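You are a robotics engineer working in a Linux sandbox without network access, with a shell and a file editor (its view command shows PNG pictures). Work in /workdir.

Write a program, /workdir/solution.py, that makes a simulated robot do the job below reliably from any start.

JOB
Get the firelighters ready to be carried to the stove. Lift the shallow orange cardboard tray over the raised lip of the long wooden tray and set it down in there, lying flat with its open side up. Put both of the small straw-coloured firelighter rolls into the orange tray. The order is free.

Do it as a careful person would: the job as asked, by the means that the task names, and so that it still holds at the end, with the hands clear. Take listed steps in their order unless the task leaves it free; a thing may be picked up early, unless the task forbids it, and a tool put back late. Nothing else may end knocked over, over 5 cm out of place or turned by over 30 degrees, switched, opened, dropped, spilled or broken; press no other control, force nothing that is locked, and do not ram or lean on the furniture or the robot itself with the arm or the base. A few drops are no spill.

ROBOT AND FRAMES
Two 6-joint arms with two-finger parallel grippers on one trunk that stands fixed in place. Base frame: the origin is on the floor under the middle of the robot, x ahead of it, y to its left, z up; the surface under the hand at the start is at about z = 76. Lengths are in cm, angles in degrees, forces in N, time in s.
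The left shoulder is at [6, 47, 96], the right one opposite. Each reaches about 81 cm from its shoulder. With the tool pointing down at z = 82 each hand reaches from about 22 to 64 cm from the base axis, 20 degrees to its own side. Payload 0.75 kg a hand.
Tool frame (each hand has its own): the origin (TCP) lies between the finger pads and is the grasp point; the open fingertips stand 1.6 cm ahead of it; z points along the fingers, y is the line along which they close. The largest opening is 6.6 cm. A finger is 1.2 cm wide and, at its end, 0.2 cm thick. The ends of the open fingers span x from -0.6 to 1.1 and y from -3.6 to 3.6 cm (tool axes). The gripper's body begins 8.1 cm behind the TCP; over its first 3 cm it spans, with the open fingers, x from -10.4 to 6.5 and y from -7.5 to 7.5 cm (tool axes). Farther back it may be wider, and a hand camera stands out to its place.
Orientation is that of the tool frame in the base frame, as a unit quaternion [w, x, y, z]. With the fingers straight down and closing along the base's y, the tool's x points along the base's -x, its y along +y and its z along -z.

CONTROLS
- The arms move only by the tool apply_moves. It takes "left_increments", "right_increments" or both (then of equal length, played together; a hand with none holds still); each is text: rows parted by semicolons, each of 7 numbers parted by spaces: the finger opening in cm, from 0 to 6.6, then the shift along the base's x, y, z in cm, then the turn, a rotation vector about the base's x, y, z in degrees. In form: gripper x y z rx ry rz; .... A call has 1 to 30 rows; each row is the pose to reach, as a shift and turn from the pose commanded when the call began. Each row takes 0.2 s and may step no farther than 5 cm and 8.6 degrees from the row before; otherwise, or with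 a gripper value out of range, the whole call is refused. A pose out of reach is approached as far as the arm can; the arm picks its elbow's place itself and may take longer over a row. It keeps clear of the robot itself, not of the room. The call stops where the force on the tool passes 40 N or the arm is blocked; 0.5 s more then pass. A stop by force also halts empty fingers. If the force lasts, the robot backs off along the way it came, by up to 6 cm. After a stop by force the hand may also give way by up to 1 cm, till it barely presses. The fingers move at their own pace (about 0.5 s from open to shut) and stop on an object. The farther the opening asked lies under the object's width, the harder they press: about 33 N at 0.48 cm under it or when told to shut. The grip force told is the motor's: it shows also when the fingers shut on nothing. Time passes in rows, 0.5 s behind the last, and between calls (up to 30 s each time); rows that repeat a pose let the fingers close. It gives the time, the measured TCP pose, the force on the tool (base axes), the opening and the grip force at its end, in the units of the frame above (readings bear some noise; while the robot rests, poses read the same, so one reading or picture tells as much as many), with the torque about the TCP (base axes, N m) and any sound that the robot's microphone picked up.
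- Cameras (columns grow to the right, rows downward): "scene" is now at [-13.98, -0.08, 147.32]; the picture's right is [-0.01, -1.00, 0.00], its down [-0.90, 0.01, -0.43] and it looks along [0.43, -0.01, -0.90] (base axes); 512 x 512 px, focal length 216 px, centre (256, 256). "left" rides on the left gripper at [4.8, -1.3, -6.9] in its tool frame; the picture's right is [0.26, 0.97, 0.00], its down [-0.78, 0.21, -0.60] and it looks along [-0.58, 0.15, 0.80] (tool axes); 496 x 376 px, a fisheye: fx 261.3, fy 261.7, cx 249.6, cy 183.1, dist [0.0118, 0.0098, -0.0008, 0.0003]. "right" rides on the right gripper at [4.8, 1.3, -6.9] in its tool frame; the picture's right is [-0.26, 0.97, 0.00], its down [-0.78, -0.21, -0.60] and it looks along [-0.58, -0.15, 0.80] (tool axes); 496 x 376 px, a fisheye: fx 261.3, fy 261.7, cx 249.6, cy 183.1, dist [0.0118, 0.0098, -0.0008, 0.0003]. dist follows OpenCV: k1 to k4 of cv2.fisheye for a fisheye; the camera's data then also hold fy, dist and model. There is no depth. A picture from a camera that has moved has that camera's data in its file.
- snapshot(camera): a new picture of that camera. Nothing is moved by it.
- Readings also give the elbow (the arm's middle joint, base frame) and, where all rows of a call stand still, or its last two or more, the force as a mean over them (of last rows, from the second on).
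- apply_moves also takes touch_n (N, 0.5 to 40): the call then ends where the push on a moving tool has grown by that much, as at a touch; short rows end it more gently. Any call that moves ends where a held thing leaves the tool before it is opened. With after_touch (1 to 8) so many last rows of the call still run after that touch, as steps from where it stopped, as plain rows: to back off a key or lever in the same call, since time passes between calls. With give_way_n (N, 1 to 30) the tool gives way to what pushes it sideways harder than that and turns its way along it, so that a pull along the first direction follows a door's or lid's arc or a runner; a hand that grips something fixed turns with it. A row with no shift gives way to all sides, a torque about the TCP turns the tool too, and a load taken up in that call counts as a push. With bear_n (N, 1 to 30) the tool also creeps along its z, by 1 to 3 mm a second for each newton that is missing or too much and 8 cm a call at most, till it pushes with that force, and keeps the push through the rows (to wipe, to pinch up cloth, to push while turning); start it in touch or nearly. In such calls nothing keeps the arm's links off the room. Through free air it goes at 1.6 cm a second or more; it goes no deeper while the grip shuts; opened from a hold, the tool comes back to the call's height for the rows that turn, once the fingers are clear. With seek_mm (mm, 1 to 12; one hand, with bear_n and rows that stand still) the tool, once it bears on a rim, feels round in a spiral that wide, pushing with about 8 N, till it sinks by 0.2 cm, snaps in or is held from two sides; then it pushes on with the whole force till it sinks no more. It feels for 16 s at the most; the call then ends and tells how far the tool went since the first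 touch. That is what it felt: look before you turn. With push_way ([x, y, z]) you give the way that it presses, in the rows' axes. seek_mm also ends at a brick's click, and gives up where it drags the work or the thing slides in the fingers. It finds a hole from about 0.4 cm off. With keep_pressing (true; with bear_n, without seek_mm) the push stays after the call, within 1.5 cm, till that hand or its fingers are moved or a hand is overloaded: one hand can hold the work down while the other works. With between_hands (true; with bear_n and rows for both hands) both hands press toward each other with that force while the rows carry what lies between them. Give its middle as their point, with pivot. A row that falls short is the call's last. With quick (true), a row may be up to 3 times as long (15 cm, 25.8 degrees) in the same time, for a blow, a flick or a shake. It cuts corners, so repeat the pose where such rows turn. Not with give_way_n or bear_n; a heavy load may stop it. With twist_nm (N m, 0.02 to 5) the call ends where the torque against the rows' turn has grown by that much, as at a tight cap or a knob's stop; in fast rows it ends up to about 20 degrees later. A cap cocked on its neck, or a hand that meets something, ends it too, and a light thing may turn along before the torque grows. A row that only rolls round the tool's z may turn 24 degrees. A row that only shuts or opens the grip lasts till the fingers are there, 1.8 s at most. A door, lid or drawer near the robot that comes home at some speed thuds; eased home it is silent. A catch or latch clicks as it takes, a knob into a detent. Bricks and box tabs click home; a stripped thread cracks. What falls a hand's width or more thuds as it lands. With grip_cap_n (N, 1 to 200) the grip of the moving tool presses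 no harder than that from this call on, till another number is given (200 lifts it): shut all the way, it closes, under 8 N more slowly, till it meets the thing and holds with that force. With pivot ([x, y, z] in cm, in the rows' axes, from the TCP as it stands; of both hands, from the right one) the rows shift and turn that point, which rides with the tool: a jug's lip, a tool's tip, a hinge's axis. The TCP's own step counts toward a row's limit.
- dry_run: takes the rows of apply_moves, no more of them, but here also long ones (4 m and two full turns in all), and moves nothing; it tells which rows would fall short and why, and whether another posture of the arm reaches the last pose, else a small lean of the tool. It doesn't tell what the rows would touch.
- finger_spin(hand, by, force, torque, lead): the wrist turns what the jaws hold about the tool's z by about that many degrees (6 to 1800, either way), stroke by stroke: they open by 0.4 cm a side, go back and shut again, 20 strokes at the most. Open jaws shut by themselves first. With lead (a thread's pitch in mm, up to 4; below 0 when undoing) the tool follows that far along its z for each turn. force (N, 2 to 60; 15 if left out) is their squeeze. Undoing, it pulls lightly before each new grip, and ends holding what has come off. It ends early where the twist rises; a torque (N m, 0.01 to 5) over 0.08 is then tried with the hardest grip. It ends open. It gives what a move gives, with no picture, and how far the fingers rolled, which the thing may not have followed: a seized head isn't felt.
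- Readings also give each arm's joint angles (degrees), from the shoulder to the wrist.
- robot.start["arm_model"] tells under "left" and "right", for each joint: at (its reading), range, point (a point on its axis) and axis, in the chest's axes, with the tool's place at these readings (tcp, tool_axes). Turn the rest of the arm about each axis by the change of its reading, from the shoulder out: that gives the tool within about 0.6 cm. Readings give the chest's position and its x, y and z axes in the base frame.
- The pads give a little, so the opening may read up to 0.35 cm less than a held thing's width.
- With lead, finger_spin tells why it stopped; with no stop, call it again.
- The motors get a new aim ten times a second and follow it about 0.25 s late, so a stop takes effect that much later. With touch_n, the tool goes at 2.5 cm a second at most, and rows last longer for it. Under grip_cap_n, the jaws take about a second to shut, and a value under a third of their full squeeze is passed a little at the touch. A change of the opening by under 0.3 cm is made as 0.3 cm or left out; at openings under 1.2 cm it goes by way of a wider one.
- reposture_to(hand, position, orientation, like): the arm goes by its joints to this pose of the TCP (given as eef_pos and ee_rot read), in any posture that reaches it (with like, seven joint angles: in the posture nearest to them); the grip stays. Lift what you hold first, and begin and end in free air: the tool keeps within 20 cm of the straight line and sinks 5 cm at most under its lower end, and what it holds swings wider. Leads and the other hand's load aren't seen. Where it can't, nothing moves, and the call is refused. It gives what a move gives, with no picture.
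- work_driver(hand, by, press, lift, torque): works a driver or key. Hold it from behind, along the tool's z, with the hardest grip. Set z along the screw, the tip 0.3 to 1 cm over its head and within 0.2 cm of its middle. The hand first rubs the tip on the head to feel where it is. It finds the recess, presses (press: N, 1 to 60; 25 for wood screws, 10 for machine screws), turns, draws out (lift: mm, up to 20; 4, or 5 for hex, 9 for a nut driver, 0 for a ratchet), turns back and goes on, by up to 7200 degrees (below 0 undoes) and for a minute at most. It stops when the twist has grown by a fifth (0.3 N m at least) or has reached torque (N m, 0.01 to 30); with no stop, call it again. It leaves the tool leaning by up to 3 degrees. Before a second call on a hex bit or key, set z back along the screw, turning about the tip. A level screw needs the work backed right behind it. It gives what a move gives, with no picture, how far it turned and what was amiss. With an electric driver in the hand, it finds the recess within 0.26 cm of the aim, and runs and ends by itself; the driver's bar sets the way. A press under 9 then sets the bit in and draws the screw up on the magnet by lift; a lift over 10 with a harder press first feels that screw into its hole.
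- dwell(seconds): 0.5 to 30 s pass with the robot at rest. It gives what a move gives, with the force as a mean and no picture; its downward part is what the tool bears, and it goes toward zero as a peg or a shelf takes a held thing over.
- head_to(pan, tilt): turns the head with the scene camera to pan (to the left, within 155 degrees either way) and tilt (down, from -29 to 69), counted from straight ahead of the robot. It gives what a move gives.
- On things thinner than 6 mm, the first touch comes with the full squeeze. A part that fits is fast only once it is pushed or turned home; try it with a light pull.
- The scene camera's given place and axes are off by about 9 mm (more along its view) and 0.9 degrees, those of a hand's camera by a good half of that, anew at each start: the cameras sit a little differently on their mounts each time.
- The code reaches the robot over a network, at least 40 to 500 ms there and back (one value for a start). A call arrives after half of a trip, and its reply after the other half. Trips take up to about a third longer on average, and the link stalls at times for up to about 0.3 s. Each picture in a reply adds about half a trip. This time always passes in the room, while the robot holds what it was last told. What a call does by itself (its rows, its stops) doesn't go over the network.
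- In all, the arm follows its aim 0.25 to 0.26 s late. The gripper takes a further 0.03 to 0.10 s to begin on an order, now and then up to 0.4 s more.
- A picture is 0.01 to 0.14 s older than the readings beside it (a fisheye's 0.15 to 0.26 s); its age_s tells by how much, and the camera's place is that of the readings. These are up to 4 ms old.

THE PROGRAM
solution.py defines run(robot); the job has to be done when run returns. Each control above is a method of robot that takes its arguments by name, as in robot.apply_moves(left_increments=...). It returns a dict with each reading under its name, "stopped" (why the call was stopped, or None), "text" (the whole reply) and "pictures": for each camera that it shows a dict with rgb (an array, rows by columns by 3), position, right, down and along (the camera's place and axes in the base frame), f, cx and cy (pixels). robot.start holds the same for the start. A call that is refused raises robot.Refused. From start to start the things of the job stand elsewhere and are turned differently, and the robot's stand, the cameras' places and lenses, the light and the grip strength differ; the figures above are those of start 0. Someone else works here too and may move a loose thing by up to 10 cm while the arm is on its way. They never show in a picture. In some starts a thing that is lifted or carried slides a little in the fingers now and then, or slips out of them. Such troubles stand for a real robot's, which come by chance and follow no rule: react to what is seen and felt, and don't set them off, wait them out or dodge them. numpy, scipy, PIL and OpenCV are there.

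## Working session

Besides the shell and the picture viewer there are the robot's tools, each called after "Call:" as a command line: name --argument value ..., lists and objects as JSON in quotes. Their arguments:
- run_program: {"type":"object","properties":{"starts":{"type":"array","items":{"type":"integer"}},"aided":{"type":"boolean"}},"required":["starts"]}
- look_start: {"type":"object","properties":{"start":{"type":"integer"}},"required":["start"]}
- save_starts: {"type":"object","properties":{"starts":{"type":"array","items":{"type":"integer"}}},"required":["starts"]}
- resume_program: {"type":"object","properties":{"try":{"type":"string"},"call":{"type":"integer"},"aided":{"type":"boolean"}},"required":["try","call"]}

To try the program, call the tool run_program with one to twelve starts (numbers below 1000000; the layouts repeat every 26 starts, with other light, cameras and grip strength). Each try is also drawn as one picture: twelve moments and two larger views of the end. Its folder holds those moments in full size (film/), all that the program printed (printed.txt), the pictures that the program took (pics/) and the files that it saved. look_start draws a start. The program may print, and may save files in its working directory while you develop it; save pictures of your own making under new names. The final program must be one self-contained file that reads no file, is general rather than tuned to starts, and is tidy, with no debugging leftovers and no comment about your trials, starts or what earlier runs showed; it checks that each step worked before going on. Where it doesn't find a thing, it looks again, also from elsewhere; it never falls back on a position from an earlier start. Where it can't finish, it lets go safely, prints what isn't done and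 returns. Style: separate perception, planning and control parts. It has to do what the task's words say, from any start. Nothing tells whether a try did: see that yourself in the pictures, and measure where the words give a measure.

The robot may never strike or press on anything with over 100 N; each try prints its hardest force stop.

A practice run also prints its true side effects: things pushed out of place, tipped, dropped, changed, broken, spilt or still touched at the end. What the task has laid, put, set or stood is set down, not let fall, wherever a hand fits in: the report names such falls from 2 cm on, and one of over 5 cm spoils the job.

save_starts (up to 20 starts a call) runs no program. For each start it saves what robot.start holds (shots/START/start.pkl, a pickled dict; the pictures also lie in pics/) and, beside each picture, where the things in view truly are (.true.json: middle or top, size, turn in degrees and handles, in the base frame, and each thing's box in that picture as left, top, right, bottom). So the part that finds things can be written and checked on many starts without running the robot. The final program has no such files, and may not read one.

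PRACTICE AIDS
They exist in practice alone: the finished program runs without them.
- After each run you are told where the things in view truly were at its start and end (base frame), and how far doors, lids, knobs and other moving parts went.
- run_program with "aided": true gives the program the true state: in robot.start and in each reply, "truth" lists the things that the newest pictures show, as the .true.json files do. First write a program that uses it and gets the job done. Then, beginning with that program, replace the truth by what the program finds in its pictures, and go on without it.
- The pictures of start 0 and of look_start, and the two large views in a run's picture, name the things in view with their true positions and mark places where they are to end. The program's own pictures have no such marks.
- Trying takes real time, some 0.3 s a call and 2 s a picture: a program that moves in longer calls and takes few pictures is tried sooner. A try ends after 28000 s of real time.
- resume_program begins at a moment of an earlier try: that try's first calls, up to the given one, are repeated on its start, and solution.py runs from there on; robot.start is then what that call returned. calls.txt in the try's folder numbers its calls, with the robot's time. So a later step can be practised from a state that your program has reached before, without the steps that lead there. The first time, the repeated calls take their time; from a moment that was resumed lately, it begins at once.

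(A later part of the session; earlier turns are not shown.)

Call:
run_program --starts '[32,10,15,14,35,27,7]' --aided true

```text
start 32: the program ran to its end; ended at 69 s after 40 calls; force stops 0; side effects: none; picture: runs/009_start32/film.png
truly, at the start (base frame, cm): firelighter carton middle [46.8, -10.3, 77.0], turned 173.0 degrees; kindling tray middle [39.0, 16.3, 78.5], turned -87.0 degrees; firelighter middle [30.4, -5.0, 77.3], turned -162.0 degrees; firelighter middle [22.9, 2.2, 77.3], turned 125.0 degrees; photo slide middle [50.0, -18.5, 76.1], turned -90.0 degrees; photo slide middle [50.0, -25.0, 76.1], turned -89.0 degrees; photo slide middle [57.0, -18.5, 76.1], turned -92.0 degrees; photo slide middle [57.0, -25.0, 76.1], turned -87.0 degrees; money jar lid middle [59.9, -37.0, 89.8], turned to -0.0 degrees (shut 0.0, open 110.0); battery tester button middle [52.0, 33.0, 78.4], slid to -0.0 (shut 0.0, open 0.2); slide viewer middle [64.3, -5.0, 80.2], turned 90.0 degrees; slide viewer switch middle [66.9, -2.5, 84.9], turned to -0.0 degrees (shut 0.0, open 24.0); money jar zero button middle [63.0, -37.0, 90.9], slid to -0.0 (shut 0.0, open 0.2); counting money jar middle [60.5, -37.0, 83.0], turned -90.0 degrees; rechargeable battery middle [61.0, 27.0, 76.7], turned 180.0 degrees; battery tester middle [54.0, 35.0, 77.3], turned -90.0 degrees
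truly, at the end (base frame, cm): firelighter carton middle [46.8, -10.3, 77.0], turned 173.0 degrees; kindling tray middle [39.0, 16.3, 78.5], turned -87.0 degrees; firelighter middle [30.4, -5.0, 77.3], turned -162.0 degrees; firelighter middle [22.9, 2.2, 77.3], turned 125.0 degrees; tin of metal polish middle [31.0, -64.0, 77.1], turned -90.0 degrees; coin middle [49.0, -46.0, 76.1], turned -30.0 degrees; money jar lid middle [59.9, -37.0, 89.8], turned to -0.0 degrees (shut 0.0, open 110.0); coin middle [49.5, -49.6, 76.1], turned -30.0 degrees; coin middle [48.5, -53.2, 76.1], turned -30.0 degrees; photo slide middle [50.0, -25.0, 76.1], turned -89.0 degrees; battery tester middle [54.0, 35.0, 77.3], turned -90.0 degrees; coin middle [53.0, -46.0, 76.1], turned -30.0 degrees; money jar zero button middle [63.0, -37.0, 90.9], slid to -0.0 (shut 0.0, open 0.2); coin middle [53.8, -49.6, 76.1], turned -30.0 degrees; counting money jar middle [60.5, -37.0, 83.0], turned -90.0 degrees; photo slide middle [50.0, -18.5, 76.1], turned -90.0 degrees
truly, parts that move: money jar lid turns from 0 (shut) to 110 (open) degrees: -0 at the start, -0 to -0 on the way, -0 at the end; battery tester button slides from 0 (shut) to 2 (open) mm: -0 at the start, -0 to -0 on the way, -0 at the end; slide viewer switch turns from 0 (shut) to 24 (open) degrees: -0 at the start, -0 to -0 on the way, -0 at the end; money jar zero button slides from 0 (shut) to 2 (open) mm: -0 at the start, -0 to -0 on the way, -0 at the end; lantern crank turns from 0 (shut) to 360 (open) degrees: 0 at the start, 0 to 0 on the way, 0 at the end; lighter trigger slides from 0 (shut) to 4 (open) mm: -0 at the start, -0 to -0 on the way, -0 at the end; nutcracker lever turns from 0 (shut) to 61 (open) degrees: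 -0 at the start, -0 to -0 on the way, -0 at the end

start 10: the program ran to its end; ended at 65 s after 41 calls; force stops 0; side effects: none; picture: runs/009_start10/film.png
truly, at the start (base frame, cm): firelighter carton middle [39.5, -8.3, 77.0], turned -30.0 degrees; kindling tray middle [49.5, 21.5, 78.5], turned 87.0 degrees; firelighter middle [35.6, 10.1, 77.3], turned 142.0 degrees; firelighter middle [28.5, 16.1, 77.3], turned -115.0 degrees; photo slide middle [55.0, -8.5, 76.1], turned -90.0 degrees; photo slide middle [55.0, -15.0, 76.1], turned -89.0 degrees; money jar lid middle [64.9, -27.0, 89.8], turned to -0.0 degrees (shut 0.0, open 110.0); photo slide middle [62.0, -8.5, 76.1], turned -92.0 degrees; photo slide middle [62.0, -15.0, 76.1], turned -87.0 degrees; money jar zero button middle [68.0, -27.0, 90.9], slid to -0.0 (shut 0.0, open 0.2); counting money jar middle [65.5, -27.0, 83.0], turned -90.0 degrees; coin middle [54.0, -36.0, 76.1], turned -30.0 degrees; slide viewer switch middle [71.9, 7.5, 84.9], turned to -0.0 degrees (shut 0.0, open 24.0); coin middle [58.0, -36.0, 76.1], turned -30.0 degrees; battery tester middle [59.0, 45.0, 77.3], turned -90.0 degrees; slide viewer middle [69.3, 5.0, 80.2], turned 90.0 degrees
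truly, at the end (base frame, cm): firelighter carton middle [39.5, -8.3, 77.0], turned -30.0 degrees; kindling tray middle [49.5, 21.5, 78.5], turned 87.0 degrees; firelighter middle [35.6, 10.1, 77.3], turned 142.0 degrees; firelighter middle [28.5, 16.1, 77.3], turned -115.0 degrees; tin of metal polish middle [36.0, -54.0, 77.1], turned -90.0 degrees; coin middle [53.5, -43.2, 76.1], turned -30.0 degrees; coin middle [54.0, -36.0, 76.1], turned -30.0 degrees; felt polishing block middle [37.0, -67.0, 78.9], turned -90.0 degrees; coin middle [54.5, -39.6, 76.1], turned -30.0 degrees; battery tester button middle [57.0, 43.0, 78.4], slid to -0.0 (shut 0.0, open 0.2); coin middle [58.0, -36.0, 76.1], turned -30.0 degrees; coin middle [57.9, -43.2, 76.1], turned -30.0 degrees; music box lid middle [57.9, -58.0, 83.5], turned to -0.0 degrees (shut 0.0, open 95.0); coin middle [58.8, -39.6, 76.1], turned -30.0 degrees; battery tester middle [59.0, 45.0, 77.3], turned -90.0 degrees; money jar lid middle [64.9, -27.0, 89.8], turned to -0.0 degrees (shut 0.0, open 110.0)
truly, parts that move: money jar lid turns from 0 (shut) to 110 (open) degrees: -0 at the start, -0 to -0 on the way, -0 at the end; money jar zero button slides from 0 (shut) to 2 (open) mm: -0 at the start, -0 to -0 on the way, -0 at the end; slide viewer switch turns from 0 (shut) to 24 (open) degrees: -0 at the start, -0 to -0 on the way, -0 at the end; music box lid turns from 0 (shut) to 95 (open) degrees: -0 at the start, -0 to -0 on the way, -0 at the end; battery tester button slides from 0 (shut) to 2 (open) mm: -0 at the start, -0 to -0 on the way, -0 at the end; nutcracker lever turns from 0 (shut) to 61 (open) degrees: -0 at the start, -0 to -0 on the way, -0 at the end; lantern crank turns from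 0 (shut) to 360 (open) degrees: 0 at the start, 0 to 0 on the way, 0 at the end; lighter trigger slides from 0 (shut) to 4 (open) mm: -0 at the start, -0 to -0 on the way, -0 at the end

start 15: the program ran to its end; ended at 70 s after 40 calls; force stops 0; side effects: none; picture: runs/009_start15/film.png
truly, at the start (base frame, cm): firelighter carton middle [33.9, -12.7, 77.0], turned 46.0 degrees; kindling tray middle [44.5, 17.7, 78.5], turned -89.0 degrees; firelighter middle [29.7, 5.9, 77.3], turned -26.0 degrees; firelighter middle [30.9, 12.4, 77.3], turned -143.0 degrees; battery tester button middle [52.0, 38.0, 78.4], slid to -0.0 (shut 0.0, open 0.2); battery tester middle [54.0, 40.0, 77.3], turned -90.0 degrees; rechargeable battery middle [61.0, 32.0, 76.7], turned 180.0 degrees; slide viewer switch middle [66.9, 2.5, 84.9], turned to -0.0 degrees (shut 0.0, open 24.0); photo slide middle [50.0, -13.5, 76.1], turned -90.0 degrees; rechargeable battery middle [65.0, 32.0, 76.7], turned 180.0 degrees; photo slide middle [50.0, -20.0, 76.1], turned -89.0 degrees; slide viewer middle [64.3, 0.0, 80.2], turned 90.0 degrees; money jar lid middle [59.9, -32.0, 89.8], turned to -0.0 degrees (shut 0.0, open 110.0); photo slide middle [57.0, -13.5, 76.1], turned -92.0 degrees; photo slide middle [57.0, -20.0, 76.1], turned -87.0 degrees; money jar zero button middle [63.0, -32.0, 90.9], slid to -0.0 (shut 0.0, open 0.2)
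truly, at the end (base frame, cm): firelighter carton middle [33.9, -12.7, 77.0], turned 46.0 degrees; kindling tray middle [44.5, 17.7, 78.5], turned -89.0 degrees; firelighter middle [29.7, 5.9, 77.3], turned -26.0 degrees; firelighter middle [30.9, 12.4, 77.3], turned -143.0 degrees; tin of metal polish middle [31.0, -59.0, 77.1], turned -90.0 degrees; coin middle [49.0, -41.0, 76.1], turned -30.0 degrees; battery tester button middle [52.0, 38.0, 78.4], slid to -0.0 (shut 0.0, open 0.2); coin middle [49.5, -44.6, 76.1], turned -30.0 degrees; coin middle [48.5, -48.2, 76.1], turned -30.0 degrees; money jar lid middle [59.9, -32.0, 89.8], turned to -0.0 degrees (shut 0.0, open 110.0); battery tester middle [54.0, 40.0, 77.3], turned -90.0 degrees; coin middle [53.0, -41.0, 76.1], turned -30.0 degrees; coin middle [53.8, -44.6, 76.1], turned -30.0 degrees; coin middle [52.9, -48.2, 76.1], turned -30.0 degrees; money jar zero button middle [63.0, -32.0, 90.9], slid to -0.0 (shut 0.0, open 0.2); photo slide middle [50.0, -20.0, 76.1], turned -89.0 degrees
truly, parts that move: battery tester button slides from 0 (shut) to 2 (open) mm: -0 at the start, -0 to -0 on the way, -0 at the end; slide viewer switch turns from 0 (shut) to 24 (open) degrees: -0 at the start, -0 to -0 on the way, -0 at the end; money jar lid turns from 0 (shut) to 110 (open) degrees: -0 at the start, -0 to -0 on the way, -0 at the end; money jar zero button slides from 0 (shut) to 2 (open) mm: -0 at the start, -0 to -0 on the way, -0 at the end; music box lid turns from 0 (shut) to 95 (open) degrees: -0 at the start, -0 to -0 on the way, -0 at the end; nutcracker lever turns from 0 (shut) to 61 (open) degrees: -0 at the start, -0 to -0 on the way, -0 at the end; lantern crank turns from 0 (shut) to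 360 (open) degrees: 0 at the start, 0 to 0 on the way, 0 at the end; lighter trigger slides from 0 (shut) to 4 (open) mm: -0 at the start, -0 to -0 on the way, -0 at the end

start 14: the program ran to its end; ended at 64 s after 42 calls; force stops 0; side effects: none; picture: runs/009_start14/film.png
truly, at the start (base frame, cm): firelighter carton middle [42.6, -16.1, 77.0], turned 84.0 degrees; kindling tray middle [48.0, 14.0, 78.5], turned 90.0 degrees; firelighter middle [32.3, -10.6, 77.3], turned 142.0 degrees; firelighter middle [29.0, 0.4, 77.3], turned 86.0 degrees; money jar lid middle [64.9, -37.0, 89.8], turned to -0.0 degrees (shut 0.0, open 110.0); photo slide middle [55.0, -25.0, 76.1], turned -89.0 degrees; money jar zero button middle [68.0, -37.0, 90.9], slid to -0.0 (shut 0.0, open 0.2); photo slide middle [55.0, -18.5, 76.1], turned -90.0 degrees; counting money jar middle [65.5, -37.0, 83.0], turned -90.0 degrees; photo slide middle [62.0, -25.0, 76.1], turned -87.0 degrees; coin middle [54.0, -46.0, 76.1], turned -30.0 degrees; photo slide middle [62.0, -18.5, 76.1], turned -92.0 degrees; coin middle [58.0, -46.0, 76.1], turned -30.0 degrees; coin middle [54.5, -49.6, 76.1], turned -30.0 degrees; battery tester button middle [57.0, 33.0, 78.4], slid to -0.0 (shut 0.0, open 0.2); coin middle [53.5, -53.2, 76.1], turned -30.0 degrees
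truly, at the end (base frame, cm): firelighter carton middle [42.6, -16.1, 77.0], turned 84.0 degrees; kindling tray middle [48.0, 14.0, 78.5], turned 90.0 degrees; firelighter middle [32.3, -10.6, 77.3], turned 142.0 degrees; firelighter middle [29.0, 0.4, 77.3], turned 86.0 degrees; tin of metal polish middle [36.0, -64.0, 77.1], turned -90.0 degrees; battery tester button middle [57.0, 33.0, 78.4], slid to -0.0 (shut 0.0, open 0.2); coin middle [54.0, -46.0, 76.1], turned -30.0 degrees; coin middle [54.5, -49.6, 76.1], turned -30.0 degrees; lantern crank middle [38.0, 71.0, 79.4], turned to 0.0 degrees (shut 0.0, open 360.0); coin middle [53.5, -53.2, 76.1], turned -30.0 degrees; money jar lid middle [64.9, -37.0, 89.8], turned to -0.0 degrees (shut 0.0, open 110.0); photo slide middle [55.0, -25.0, 76.1], turned -89.0 degrees; battery tester middle [59.0, 35.0, 77.3], turned -90.0 degrees; coin middle [58.0, -46.0, 76.1], turned -30.0 degrees
truly, parts that move: money jar lid turns from 0 (shut) to 110 (open) degrees: -0 at the start, -0 to -0 on the way, -0 at the end; money jar zero button slides from 0 (shut) to 2 (open) mm: -0 at the start, -0 to -0 on the way, -0 at the end; battery tester button slides from 0 (shut) to 2 (open) mm: -0 at the start, -0 to -0 on the way, -0 at the end; lantern crank turns from 0 (shut) to 360 (open) degrees: 0 at the start, 0 to 0 on the way, 0 at the end; slide viewer switch turns from 0 (shut) to 24 (open) degrees: -0 at the start, -0 to -0 on the way, -0 at the end; nutcracker lever turns from 0 (shut) to 61 (open) degrees: -0 at the start, -0 to -0 on the way, -0 at the end

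start 35: the program ran to its end; ended at 54 s after 34 calls; force stops 0; side effects: none; picture: runs/009_start35/film.png
truly, at the start (base frame, cm): firelighter carton middle [50.5, -15.6, 77.0], turned -80.0 degrees; kindling tray middle [44.4, 15.8, 78.5], turned 89.0 degrees; firelighter middle [31.1, -11.4, 77.3], turned -142.0 degrees; firelighter middle [31.1, 5.4, 77.3], turned -54.0 degrees; battery tester button middle [57.0, 23.0, 78.4], slid to -0.0 (shut 0.0, open 0.2); battery tester middle [59.0, 25.0, 77.3], turned -90.0 degrees; photo slide middle [55.0, -28.5, 76.1], turned -90.0 degrees; rechargeable battery middle [66.0, 17.0, 76.7], turned -180.0 degrees; photo slide middle [55.0, -35.0, 76.1], turned -89.0 degrees; photo slide middle [62.0, -28.5, 76.1], turned -92.0 degrees; money jar lid middle [64.9, -47.0, 89.8], turned to -0.0 degrees (shut 0.0, open 110.0); rechargeable battery middle [70.0, 17.0, 76.7], turned -180.0 degrees; photo slide middle [62.0, -35.0, 76.1], turned -87.0 degrees; slide viewer switch middle [71.9, -12.5, 84.9], turned to -0.0 degrees (shut 0.0, open 24.0); money jar zero button middle [68.0, -47.0, 90.9], slid to -0.0 (shut 0.0, open 0.2); slide viewer middle [69.3, -15.0, 80.2], turned 90.0 degrees
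truly, at the end (base frame, cm): firelighter carton middle [50.5, -15.6, 77.0], turned -80.0 degrees; kindling tray middle [44.4, 15.8, 78.5], turned 89.0 degrees; firelighter middle [31.1, -11.4, 77.3], turned -142.0 degrees; firelighter middle [31.1, 5.4, 77.3], turned -54.0 degrees; lantern crank middle [38.0, 61.1, 79.4], turned to 0.0 degrees (shut 0.0, open 360.0); wind-up lantern middle [38.0, 68.0, 86.9], turned -90.0 degrees; photo slide middle [55.0, -35.0, 76.1], turned -89.0 degrees; nutcracker lever middle [60.0, 56.4, 92.8], turned to -0.0 degrees (shut 0.0, open 61.0); photo slide middle [55.0, -28.5, 76.1], turned -90.0 degrees; money jar lid middle [64.9, -47.0, 89.8], turned to -0.0 degrees (shut 0.0, open 110.0); battery tester button middle [57.0, 23.0, 78.4], slid to -0.0 (shut 0.0, open 0.2); coin middle [54.0, -56.0, 76.1], turned -30.0 degrees
truly, parts that move: battery tester button slides from 0 (shut) to 2 (open) mm: -0 at the start, -0 to -0 on the way, -0 at the end; money jar lid turns from 0 (shut) to 110 (open) degrees: -0 at the start, -0 to -0 on the way, -0 at the end; slide viewer switch turns from 0 (shut) to 24 (open) degrees: -0 at the start, -0 to -0 on the way, -0 at the end; money jar zero button slides from 0 (shut) to 2 (open) mm: -0 at the start, -0 to -0 on the way, -0 at the end; lantern crank turns from 0 (shut) to 360 (open) degrees: 0 at the start, 0 to 0 on the way, 0 at the end; lantern switch turns from 0 (shut) to 24 (open) degrees: -0 at the start, -0 to -0 on the way, -0 at the end; nutcracker lever turns from 0 (shut) to 61 (open) degrees: -0 at the start, -0 to -0 on the way, -0 at the end; lighter trigger slides from 0 (shut) to 4 (open) mm: -0 at the start, -0 to -0 on the way, -0 at the end

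start 27: the program ran to its end; ended at 73 s after 40 calls; force stops 0; side effects: none; picture: runs/009_start27/film.png
truly, at the start (base frame, cm): firelighter carton middle [43.0, -5.0, 77.0], turned -180.0 degrees; kindling tray middle [45.0, 17.0, 78.5], turned 84.0 degrees; firelighter middle [31.7, -9.9, 77.3], turned 110.0 degrees; firelighter middle [29.5, 9.3, 77.3], turned -144.0 degrees; photo slide middle [50.0, -13.5, 76.1], turned -90.0 degrees; photo slide middle [50.0, -20.0, 76.1], turned -89.0 degrees; photo slide middle [57.0, -13.5, 76.1], turned -92.0 degrees; money jar lid middle [59.9, -32.0, 89.8], turned to -0.0 degrees (shut 0.0, open 110.0); photo slide middle [57.0, -20.0, 76.1], turned -87.0 degrees; money jar zero button middle [63.0, -32.0, 90.9], slid to -0.0 (shut 0.0, open 0.2); counting money jar middle [60.5, -32.0, 83.0], turned -90.0 degrees; coin middle [49.0, -41.0, 76.1], turned -30.0 degrees; slide viewer middle [64.3, 0.0, 80.2], turned 90.0 degrees; battery tester button middle [52.0, 38.0, 78.4], slid to -0.0 (shut 0.0, open 0.2); slide viewer switch middle [66.9, 2.5, 84.9], turned to -0.0 degrees (shut 0.0, open 24.0); coin middle [53.0, -41.0, 76.1], turned -30.0 degrees
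truly, at the end (base frame, cm): firelighter carton middle [43.0, -5.0, 77.0], turned -180.0 degrees; kindling tray middle [45.0, 17.0, 78.5], turned 84.0 degrees; firelighter middle [31.7, -9.9, 77.3], turned 110.0 degrees; firelighter middle [29.5, 9.3, 77.3], turned -144.0 degrees; tin of metal polish middle [31.0, -59.0, 77.1], turned -90.0 degrees; coin middle [49.0, -41.0, 76.1], turned -30.0 degrees; battery tester button middle [52.0, 38.0, 78.4], slid to -0.0 (shut 0.0, open 0.2); coin middle [49.5, -44.6, 76.1], turned -30.0 degrees; coin middle [48.5, -48.2, 76.1], turned -30.0 degrees; money jar lid middle [59.9, -32.0, 89.8], turned to -0.0 degrees (shut 0.0, open 110.0); battery tester middle [54.0, 40.0, 77.3], turned -90.0 degrees; coin middle [53.0, -41.0, 76.1], turned -30.0 degrees; coin middle [53.8, -44.6, 76.1], turned -30.0 degrees; coin middle [52.9, -48.2, 76.1], turned -30.0 degrees; money jar zero button middle [63.0, -32.0, 90.9], slid to -0.0 (shut 0.0, open 0.2); photo slide middle [50.0, -20.0, 76.1], turned -89.0 degrees
truly, parts that move: money jar lid turns from 0 (shut) to 110 (open) degrees: -0 at the start, -0 to -0 on the way, -0 at the end; money jar zero button slides from 0 (shut) to 2 (open) mm: -0 at the start, -0 to -0 on the way, -0 at the end; battery tester button slides from 0 (shut) to 2 (open) mm: -0 at the start, -0 to -0 on the way, -0 at the end; slide viewer switch turns from 0 (shut) to 24 (open) degrees: -0 at the start, -0 to -0 on the way, -0 at the end; music box lid turns from 0 (shut) to 95 (open) degrees: -0 at the start, -0 to -0 on the way, -0 at the end; lighter trigger slides from 0 (shut) to 4 (open) mm: -0 at the start, -0 to -0 on the way, -0 at the end; nutcracker lever turns from 0 (shut) to 61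 (open) degrees: -0 at the start, -0 to -0 on the way, -0 at the end; lantern crank turns from 0 (shut) to 360 (open) degrees: 0 at the start, 0 to 0 on the way, 0 at the end

start 7: the program ran to its end; ended at 65 s after 40 calls; force stops 0; side effects: none; picture: runs/009_start7/film.png
truly, at the start (base frame, cm): firelighter carton middle [45.4, -13.2, 77.0], turned -169.0 degrees; kindling tray middle [43.0, 9.0, 78.5], turned 90.0 degrees; firelighter middle [22.6, -4.7, 77.3], turned 154.0 degrees; firelighter middle [23.8, 10.8, 77.3], turned 48.0 degrees; photo slide middle [50.0, -23.5, 76.1], turned -90.0 degrees; photo slide middle [50.0, -30.0, 76.1], turned -89.0 degrees; photo slide middle [57.0, -23.5, 76.1], turned -92.0 degrees; battery tester button middle [52.0, 28.0, 78.4], slid to -0.0 (shut 0.0, open 0.2); money jar lid middle [59.9, -42.0, 89.8], turned to -0.0 degrees (shut 0.0, open 110.0); photo slide middle [57.0, -30.0, 76.1], turned -87.0 degrees; slide viewer switch middle [66.9, -7.5, 84.9], turned to -0.0 degrees (shut 0.0, open 24.0); slide viewer middle [64.3, -10.0, 80.2], turned 90.0 degrees; money jar zero button middle [63.0, -42.0, 90.9], slid to -0.0 (shut 0.0, open 0.2); battery tester middle [54.0, 30.0, 77.3], turned -90.0 degrees
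truly, at the end (base frame, cm): firelighter carton middle [45.4, -13.2, 77.0], turned -169.0 degrees; kindling tray middle [43.0, 9.0, 78.5], turned 90.0 degrees; firelighter middle [22.6, -4.7, 77.3], turned 154.0 degrees; firelighter middle [23.8, 10.8, 77.3], turned 48.0 degrees; lantern crank middle [33.0, 66.1, 79.4], turned to 0.0 degrees (shut 0.0, open 360.0); photo slide middle [50.0, -30.0, 76.1], turned -89.0 degrees; money jar lid middle [59.9, -42.0, 89.8], turned to -0.0 degrees (shut 0.0, open 110.0); coin middle [49.0, -51.0, 76.1], turned -30.0 degrees; battery tester middle [54.0, 30.0, 77.3], turned -90.0 degrees; photo slide middle [50.0, -23.5, 76.1], turned -90.0 degrees; wind-up lantern middle [33.0, 73.0, 86.9], turned -90.0 degrees; coin middle [49.6, -54.6, 76.1], turned -30.0 degrees; tin of metal polish middle [31.0, -69.0, 77.1], turned -90.0 degrees; money jar zero button middle [63.0, -42.0, 90.9], slid to -0.0 (shut 0.0, open 0.2); coin middle [48.6, -58.2, 76.1], turned -30.0 degrees; coin middle [53.1, -51.0, 76.1], turned -30.0 degrees
truly, parts that move: battery tester button slides from 0 (shut) to 2 (open) mm: -0 at the start, -0 to -0 on the way, -0 at the end; money jar lid turns from 0 (shut) to 110 (open) degrees: -0 at the start, -0 to -0 on the way, -0 at the end; slide viewer switch turns from 0 (shut) to 24 (open) degrees: -0 at the start, -0 to -0 on the way, -0 at the end; money jar zero button slides from 0 (shut) to 2 (open) mm: -0 at the start, -0 to -0 on the way, -0 at the end; lantern crank turns from 0 (shut) to 360 (open) degrees: 0 at the start, 0 to 0 on the way, 0 at the end; nutcracker lever turns from 0 (shut) to 61 (open) degrees: -0 at the start, -0 to -0 on the way, -0 at the end; lantern switch turns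 from 0 (shut) to 24 (open) degrees: -0 at the start, -0 to -0 on the way, -0 at the end; lighter trigger slides from 0 (shut) to 4 (open) mm: -0 at the start, -0 to -0 on the way, -0 at the end
```

```bash
cd /workdir && ls src dev runs && wc -l src/* && cat src/1_geometry.py src/2a_view.py
```

```text
dev:
aided_job.py
build.py
data.py
events.py
geo.py
lib.py
logs.py
logtail.py
notes.py
pics.py
plantest.py
probe1.py
probe2.py
sets.py
show.py
sub.py
t_carried.py
t_carton.py
t_carton2.py
t_ground.py
t_held.py
t_inhand.py
t_lean.py
t_roll.py
t_roll2.py
t_roll3.py
t_tray.py
trace.py

runs:
003_start0
004_start1
005_start0
005_start3
005_start6
005_start7
006_start10
006_start11
006_start12
006_start2
006_start4
006_start5
006_start8
006_start9
007_start3
008_start0
008_start19
008_start4
008_start9
009_start10
009_start14
009_start15
009_start27
009_start32
009_start35
009_start7

src:
1_geometry.py
2a_view.py
2b_tray.py
2c_carton.py
2d_rolls.py
2e_ground.py
2f_scene.py
3_planning.py
4_arm.py
5_job.py
  197 src/1_geometry.py
  177 src/2a_view.py
   62 src/2b_tray.py
  170 src/2c_carton.py
  115 src/2d_rolls.py
   47 src/2e_ground.py
  119 src/2f_scene.py
  293 src/3_planning.py
  120 src/4_arm.py
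  343 src/5_job.py
 1643 total
"""Set the orange cardboard tray into the wooden tray and lay both firelighter rolls into it.

The program repeats look - plan - act until it sees the job done:
  perception  finds the things with the head camera and measures them closely with a hand camera,
  planning    picks the hand, the grasp and the place, by way of the table if no hand reaches both,
  control     moves the arms and checks every step by sight and feel.

"Carton" is the orange cardboard tray, "tray" the wooden one. Lengths are in cm, angles in
degrees, poses are 4 x 4 matrices in the base frame.
"""
from dataclasses import dataclass, replace
from itertools import product

import cv2
import numpy as np
from scipy import ndimage
from scipy.optimize import least_squares
from scipy.spatial.transform import Rotation

# ======================================================================================
# Geometry and the things of the job
# ======================================================================================

HANDS = ("left", "right")
TABLE_Z = 76.0
UP = np.array([0.0, 0.0, 1.0])


def pose(position=(0, 0, 0), turn=(0, 0, 0)):
    """One pose or many, from positions and rotation vectors."""
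    position, turn = np.broadcast_arrays(np.asarray(position, float), np.asarray(turn, float))
    out = np.zeros(position.shape[:-1] + (4, 4))
    axes = Rotation.from_rotvec(np.radians(turn).reshape(-1, 3)).as_matrix()
    out[..., :3, :3] = axes.reshape(position.shape[:-1] + (3, 3))
    out[..., :3, 3] = position
    out[..., 3, 3] = 1.0
    return out


def level_poses(x, y, z, yaw):
    x, y, z, yaw = np.broadcast_arrays(x, y, z, yaw)
    return pose(np.stack([x, y, z], -1), yaw[..., None] * UP)


def transform(frames, points):
    """Points (n, 3) carried by one pose or by each of many."""
    return points @ np.swapaxes(frames[..., :3, :3], -1, -2) + frames[..., None, :3, 3]


def shifted(frames, by):
    out = np.array(frames)
    out[..., :3, 3] += by
    return out


def difference(a, b):
    """The shift and the turn, in base axes, that lead from pose a to pose b."""
    turn = Rotation.from_matrix(b[:3, :3] @ a[:3, :3].T).as_rotvec(degrees=True)
    return np.concatenate([b[:3, 3] - a[:3, 3], turn])


def displaced(frame, step):
    """The pose after a step of the kind that difference() gives."""
    out = shifted(frame, step[:3])
    out[:3, :3] = pose(turn=step[3:])[:3, :3] @ frame[:3, :3]
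    return out


def wrapped(angle):
    return (angle + 180.0) % 360.0 - 180.0


def norm(vectors):
    return np.linalg.norm(vectors, axis=-1)


def rectangle(half_x, half_y, z, spacing=1.0):
    """Points along the outline of a level rectangle."""
    corners = np.array([[1, 1], [-1, 1], [-1, -1], [1, -1], [1, 1]]) * [half_x, half_y]
    sides = [np.linspace(a, b, int(np.ceil(norm(b - a) / spacing)), endpoint=False)
             for a, b in zip(corners, corners[1:])]
    flat = np.concatenate(sides)
    return np.column_stack([flat, np.full(len(flat), z)])


@dataclass(frozen=True)
class Shape:
    """A box; with a wall thickness it is open at the top."""
    name: str
    size: tuple
    wall: float = 0.0
    floor: float = 0.0

    @property
    def half(self):
        return np.array(self.size) / 2

    @property
    def corners(self):
        return np.array(list(product((-1, 1), repeat=3))) * self.half

    @property
    def floor_z(self):
        return self.floor - self.half[2]


def underside(shape):
    return rectangle(*shape.half[:2], -shape.half[2])


CARTON = Shape("orange tray", (14.0, 9.0, 2.0), wall=0.3, floor=0.35)
TRAY = Shape("wooden tray", (30.0, 15.0, 5.0), wall=0.8, floor=0.8)
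ROLL = Shape("firelighter roll", (6.0, 2.4, 2.5))
RIM_Z = TABLE_Z + TRAY.size[2]


@dataclass(eq=False)
class Thing:
    shape: Shape
    pose: np.ndarray
    measured: bool = False    # seen from close by, and not touched since

    @property
    def centre(self):
        return self.pose[:3, 3]

    @property
    def tilt(self):
        return np.degrees(np.arccos(np.clip(self.pose[2, 2], -1, 1)))

    @property
    def yaw(self):
        return np.degrees(np.arctan2(self.pose[1, 0], self.pose[0, 0]))

    @property
    def corners(self):
        return transform(self.pose, self.shape.corners)

    def facing_like(self, other):
        """The same box, described with its long axis the way round that the other has it."""
        flipped = self.pose[:3, 0] @ other.pose[:3, 0] < 0
        return replace(self, pose=self.pose @ pose(turn=180 * flipped * UP))

    def levelled(self, pivot):
        """The pose that the thing takes when it swings level about a point."""
        lean = np.cross(self.pose[:3, 2], UP)
        return pose(pivot, lean * self.tilt / max(norm(lean), 1e-9)) @ shifted(self.pose, -pivot)

    def local(self, points):
        return (points - self.centre) @ self.pose[:3, :3]

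    def distance(self, points):
        """How far points are from the thing or, if it is open, from its walls. Room under it does not count."""
        local, half = self.local(points), self.shape.half
        over_x, over_y = np.abs(local[..., 0]) - half[0], np.abs(local[..., 1]) - half[1]
        aside = np.hypot(np.maximum(over_x, 0), np.maximum(over_y, 0))
        if self.shape.wall:
            aside = np.maximum(aside, -np.maximum(over_x, over_y) - self.shape.wall)
        return np.hypot(aside, np.maximum(local[..., 2] - half[2], 0))

    def surrounds(self, points, slack=0.0):
        """Whether points lie within the walls, seen from above."""
        return np.all(np.abs(self.local(points)[..., :2]) <= self.shape.half[:2] - self.shape.wall + slack, axis=-1)


def lying(shape, x, y, yaw, *containers):
    """A thing that lies flat at this spot, on the table or on the floor of the containers that are there."""
    floor = sum(container.shape.floor for container in containers
                if container.surrounds(np.array([x, y, container.centre[2]])))
    return Thing(shape, level_poses(x, y, TABLE_Z + floor + shape.half[2], yaw))


LEVEL = 12.0    # a measured tilt under this counts as lying flat

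DECK = Thing(Shape("the robot's deck", (60.0, 140.0, 20.0)), pose((-10.9, 0.0, 73.3)))

POINTING_DOWN = pose(turn=(0, 180, 0))
FINGERTIP = np.array([0.25, 0.0, 1.6])    # between the fingertips, tool frame
WIDE_OPEN = 6.6


def finger_section(opening, side, back):
    """Points round one of the wedge-shaped fingers, so far back from its tip; tool frame."""
    share = min(back / 6.0, 1.0)
    across = np.linspace(-0.5 - 2.0 * share, 0.8 + 1.6 * share, 2 + int(2.5 * share))
    inner, outer = opening / 2, opening / 2 + min(0.25 + 0.42 * back, 2.6)
    return np.array([(x, side * y, FINGERTIP[2] - back) for x in across for y in (inner, outer)])


def gripper_points(opening):
    """Points on the fingers, the rail, the camera and the rear bracket, tool frame."""
    fingers = [finger_section(opening, side, back)[slice(None) if back < 3 else slice(1, None, 2)]
               for side in (-1, 1) for back in np.arange(0.0, 9.7, 0.8)]
    rail = rectangle(3.5, 7.5, -8.1, 1.5)
    camera = rectangle(1.3, 2.4, -5.9, 1.5) + (5.2, 0, 0)
    bracket = rectangle(3.4, 2.5, -8.1, 1.8) + (-7.0, 0, 0)
    return np.concatenate([*fingers, rail, camera, bracket])


# ======================================================================================
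# Perception: pictures
# ======================================================================================

def smoothed(image, sigma):
    return cv2.GaussianBlur(image, (0, 0), sigma)


def grown(mask, radius):
    disc = cv2.getStructuringElement(cv2.MORPH_ELLIPSE, (2 * radius + 1, 2 * radius + 1))
    return cv2.dilate(mask.astype(np.uint8), disc) > 0


def ramp(values, low, high):
    return np.clip((values - low) / (high - low), 0, 1)


def hump(values, rise_from, rise_to, fall_from, fall_to):
    return ramp(values, rise_from, rise_to) * ramp(values, fall_to, fall_from)


ORANGE = 0.6    # redness above which a pixel belongs to the carton rather than to wood


class View:
    """A picture, its camera and the colour maps that tell the things apart."""

    def __init__(self, picture, mount_error=(0, 0, 0)):
        left, _, right = np.linalg.svd(np.array([picture["right"], picture["down"], picture["along"]], float))
        self.axes = left @ right
        self.eye = picture["position"] + np.asarray(mount_error) @ self.axes
        self.focal = np.array([picture["f"], picture.get("fy", picture["f"])])
        self.centre = np.array([picture["cx"], picture["cy"]])
        self.fisheye = picture["dist"] if picture.get("model") == "fisheye" else None
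        self.rgb = picture["rgb"].astype(np.float32)

        red, green, blue = np.moveaxis(smoothed(self.rgb, 0.5 if self.fisheye is None else 1.0), -1, 0)
        self.brightness = np.log(red + green + blue + 30)
        self.shading = np.log(green + blue + 30)
        self.warmth = (red - blue) / (red + 30)
        washed_out = ramp(red, 245, 255) * ramp(green, 140, 180)
        self.redness = (red - green) / (np.abs(red - blue) + 8) + 0.05 * washed_out
        self.yellowness = (1.55 * green - 0.6 * red - blue) * (0.5 / (green + 30) + 0.5 / 255)
        self.hidden = (self.warmth < 0.17) & (red < 150)    # the robot's dark grey, and deep shade

    def lens_gain(self, angle):
        return np.polyval([*self.fisheye[::-1], 1.0], angle ** 2)

    def project(self, points):
        seen = (points - self.eye) @ self.axes.T
        if self.fisheye is None:
            scale = 1 / np.maximum(seen[..., 2], 1e-3)
        else:
            aside = norm(seen[..., :2]) + 1e-9
            angle = np.arctan2(aside, seen[..., 2])
            scale = angle * self.lens_gain(angle) / aside
        return self.centre + self.focal * seen[..., :2] * scale[..., None]

    def rays(self, pixels):
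        flat = (pixels - self.centre) / self.focal
        radius = norm(flat) + 1e-9
        angle = np.arctan(radius)
        if self.fisheye is not None:
            for _ in range(6):
                angle = radius / self.lens_gain(angle)
        return np.concatenate([flat * (np.sin(angle) / radius)[..., None], np.cos(angle)[..., None]], -1) @ self.axes

    def at(self, image, pixels, outside=0.0):
        """The values of a map at these pixels."""
        where = np.moveaxis(pixels, -1, 0)[::-1]
        return ndimage.map_coordinates(image.astype(np.float32), where, order=1, cval=outside)

    def shows(self, pixels):
        return self.at(self.hidden, pixels, outside=1.0) < 0.3


def hand_view(picture, mount_error, tool, opening):
    """A hand camera's picture with the fingers marked as hiding it."""
    view = View(picture, mount_error)
    fingers = np.zeros(view.hidden.shape, np.uint8)
    for side, back in product((-1, 1), range(8)):
        piece = np.concatenate([finger_section(opening, side, back), finger_section(opening, side, back + 1)])
        cv2.fillConvexPoly(fingers, cv2.convexHull(np.round(view.project(transform(tool, piece))).astype(np.int32)), 1)
    view.hidden |= fingers > 0
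    return view


def measure_mount_error(pictures, tool):
    """How far a hand camera sits off its given place (camera axes), from where it sees the open fingertips.

    The pictures show the fingers over different ground; the last was taken at this tool pose.
    """
    views = [View(picture) for picture in pictures]
    view = views[-1]
    dark = np.all([(each.warmth < 0.42) & (each.rgb[..., 0] < 125) for each in views], axis=0)
    dark = ndimage.binary_opening(dark, np.ones((3, 3)))
    tips = transform(tool, np.array([[0.7, -3.4, FINGERTIP[2]], [0.7, 3.4, FINGERTIP[2]]]))
    expected, seen = view.project(tips), []
    for pixel in expected:
        corner = np.maximum(np.round(pixel).astype(int) - 60, 0)
        blobs, count = ndimage.label(dark[corner[1]:corner[1] + 120, corner[0]:corner[0] + 120])
        if not count:
            return None
        finger = np.argwhere(blobs == np.bincount(blobs.ravel())[1:].argmax() + 1)[:, ::-1] + corner
        seen.append(finger[np.argmax(finger @ [0.45 * np.sign(expected[:, 0].mean() - pixel[0]), -1])])
    fit = least_squares(lambda error: (view.project(tips - error @ view.axes) - seen).ravel(), np.zeros(3))
    return fit.x if np.abs(fit.fun).max() < 3.5 and norm(fit.x) < 3.0 else None


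@dataclass
class Area:
    """A level grid, for looking at pictures from above."""
    middle: np.ndarray
    half: tuple
    cell: float

    @property
    def points(self):
        x, y = (np.arange(-half, half + self.cell / 2, self.cell) for half in self.half)
        return self.middle + np.stack(np.meshgrid(x, y, 0.0, indexing="ij"), -1)[:, :, 0]

    def patch(self, yaw, along, across):
        """A kernel that averages over a turned rectangle, given by its extents."""
        reach = int(np.hypot(np.abs(along).max(), np.abs(across).max()) / self.cell) + 1
        x, y = np.mgrid[-reach:reach + 1, -reach:reach + 1] * self.cell
        cos, sin = np.cos(np.radians(yaw)), np.sin(np.radians(yaw))
        kernel = np.ones(x.shape, np.float32)
        for values, (low, high) in ((cos * x + sin * y, along), (cos * y - sin * x, across)):
            kernel *= np.clip(np.minimum(values - low, high - values) / self.cell + 0.5, 0, 1)
        return kernel / kernel.sum()


def averaged(image, kernel):
    return cv2.filter2D(image.astype(np.float32), -1, kernel, borderType=cv2.BORDER_CONSTANT)


class Overhead:
    """A picture redrawn from above at one height."""

    def __init__(self, view, area):
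        self.view, self.area, self.points = view, area, area.points
        self.pixels = view.project(self.points)
        self.seen = view.shows(self.pixels)
        self.yellowness = self.map(view.yellowness)
        self.shading = self.map(view.shading)
        self.roughness = np.abs(self.shading - smoothed(self.shading, 1.0 / area.cell))

    def map(self, image):
        return self.view.at(image, self.pixels)

    def covered_by(self, thing, margin):
        rays = self.points - self.view.eye
        return beyond_outline(thing, self.view.eye, rays / norm(rays)[..., None]) < margin

    def lifted_to(self, z):
        """Where the lines of sight to the grid pass another height."""
        eye = self.view.eye
        return eye + (self.points - eye) * (z - eye[2]) / (self.area.middle[2] - eye[2])

    def busy(self):
        """Where there is anything but plain wood."""
        return (smoothed(self.roughness, 0.4 / self.area.cell) > 0.055) | ~self.seen

    def dark(self):
        """Where it is darker than the lit table top."""
        return (self.shading < np.percentile(self.shading, 70) - 0.42) | ~self.seen

    def off_table(self):
        """The floor and the robot's deck in front of the table's edge."""
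        lower = ndimage.binary_closing(self.dark() | self.covered_by(DECK, 0.0), np.ones((7, 1)), border_value=1)
        depth = ndimage.median_filter(np.logical_and.accumulate(lower, axis=0).sum(0), int(40 / self.area.cell))
        return np.arange(len(lower))[:, None] < depth


WORK_MIDDLE, WORK_HALF = np.array([43.0, 3.0, TABLE_Z]), (27.0, 39.0)    # what the hands can reach of the table
```

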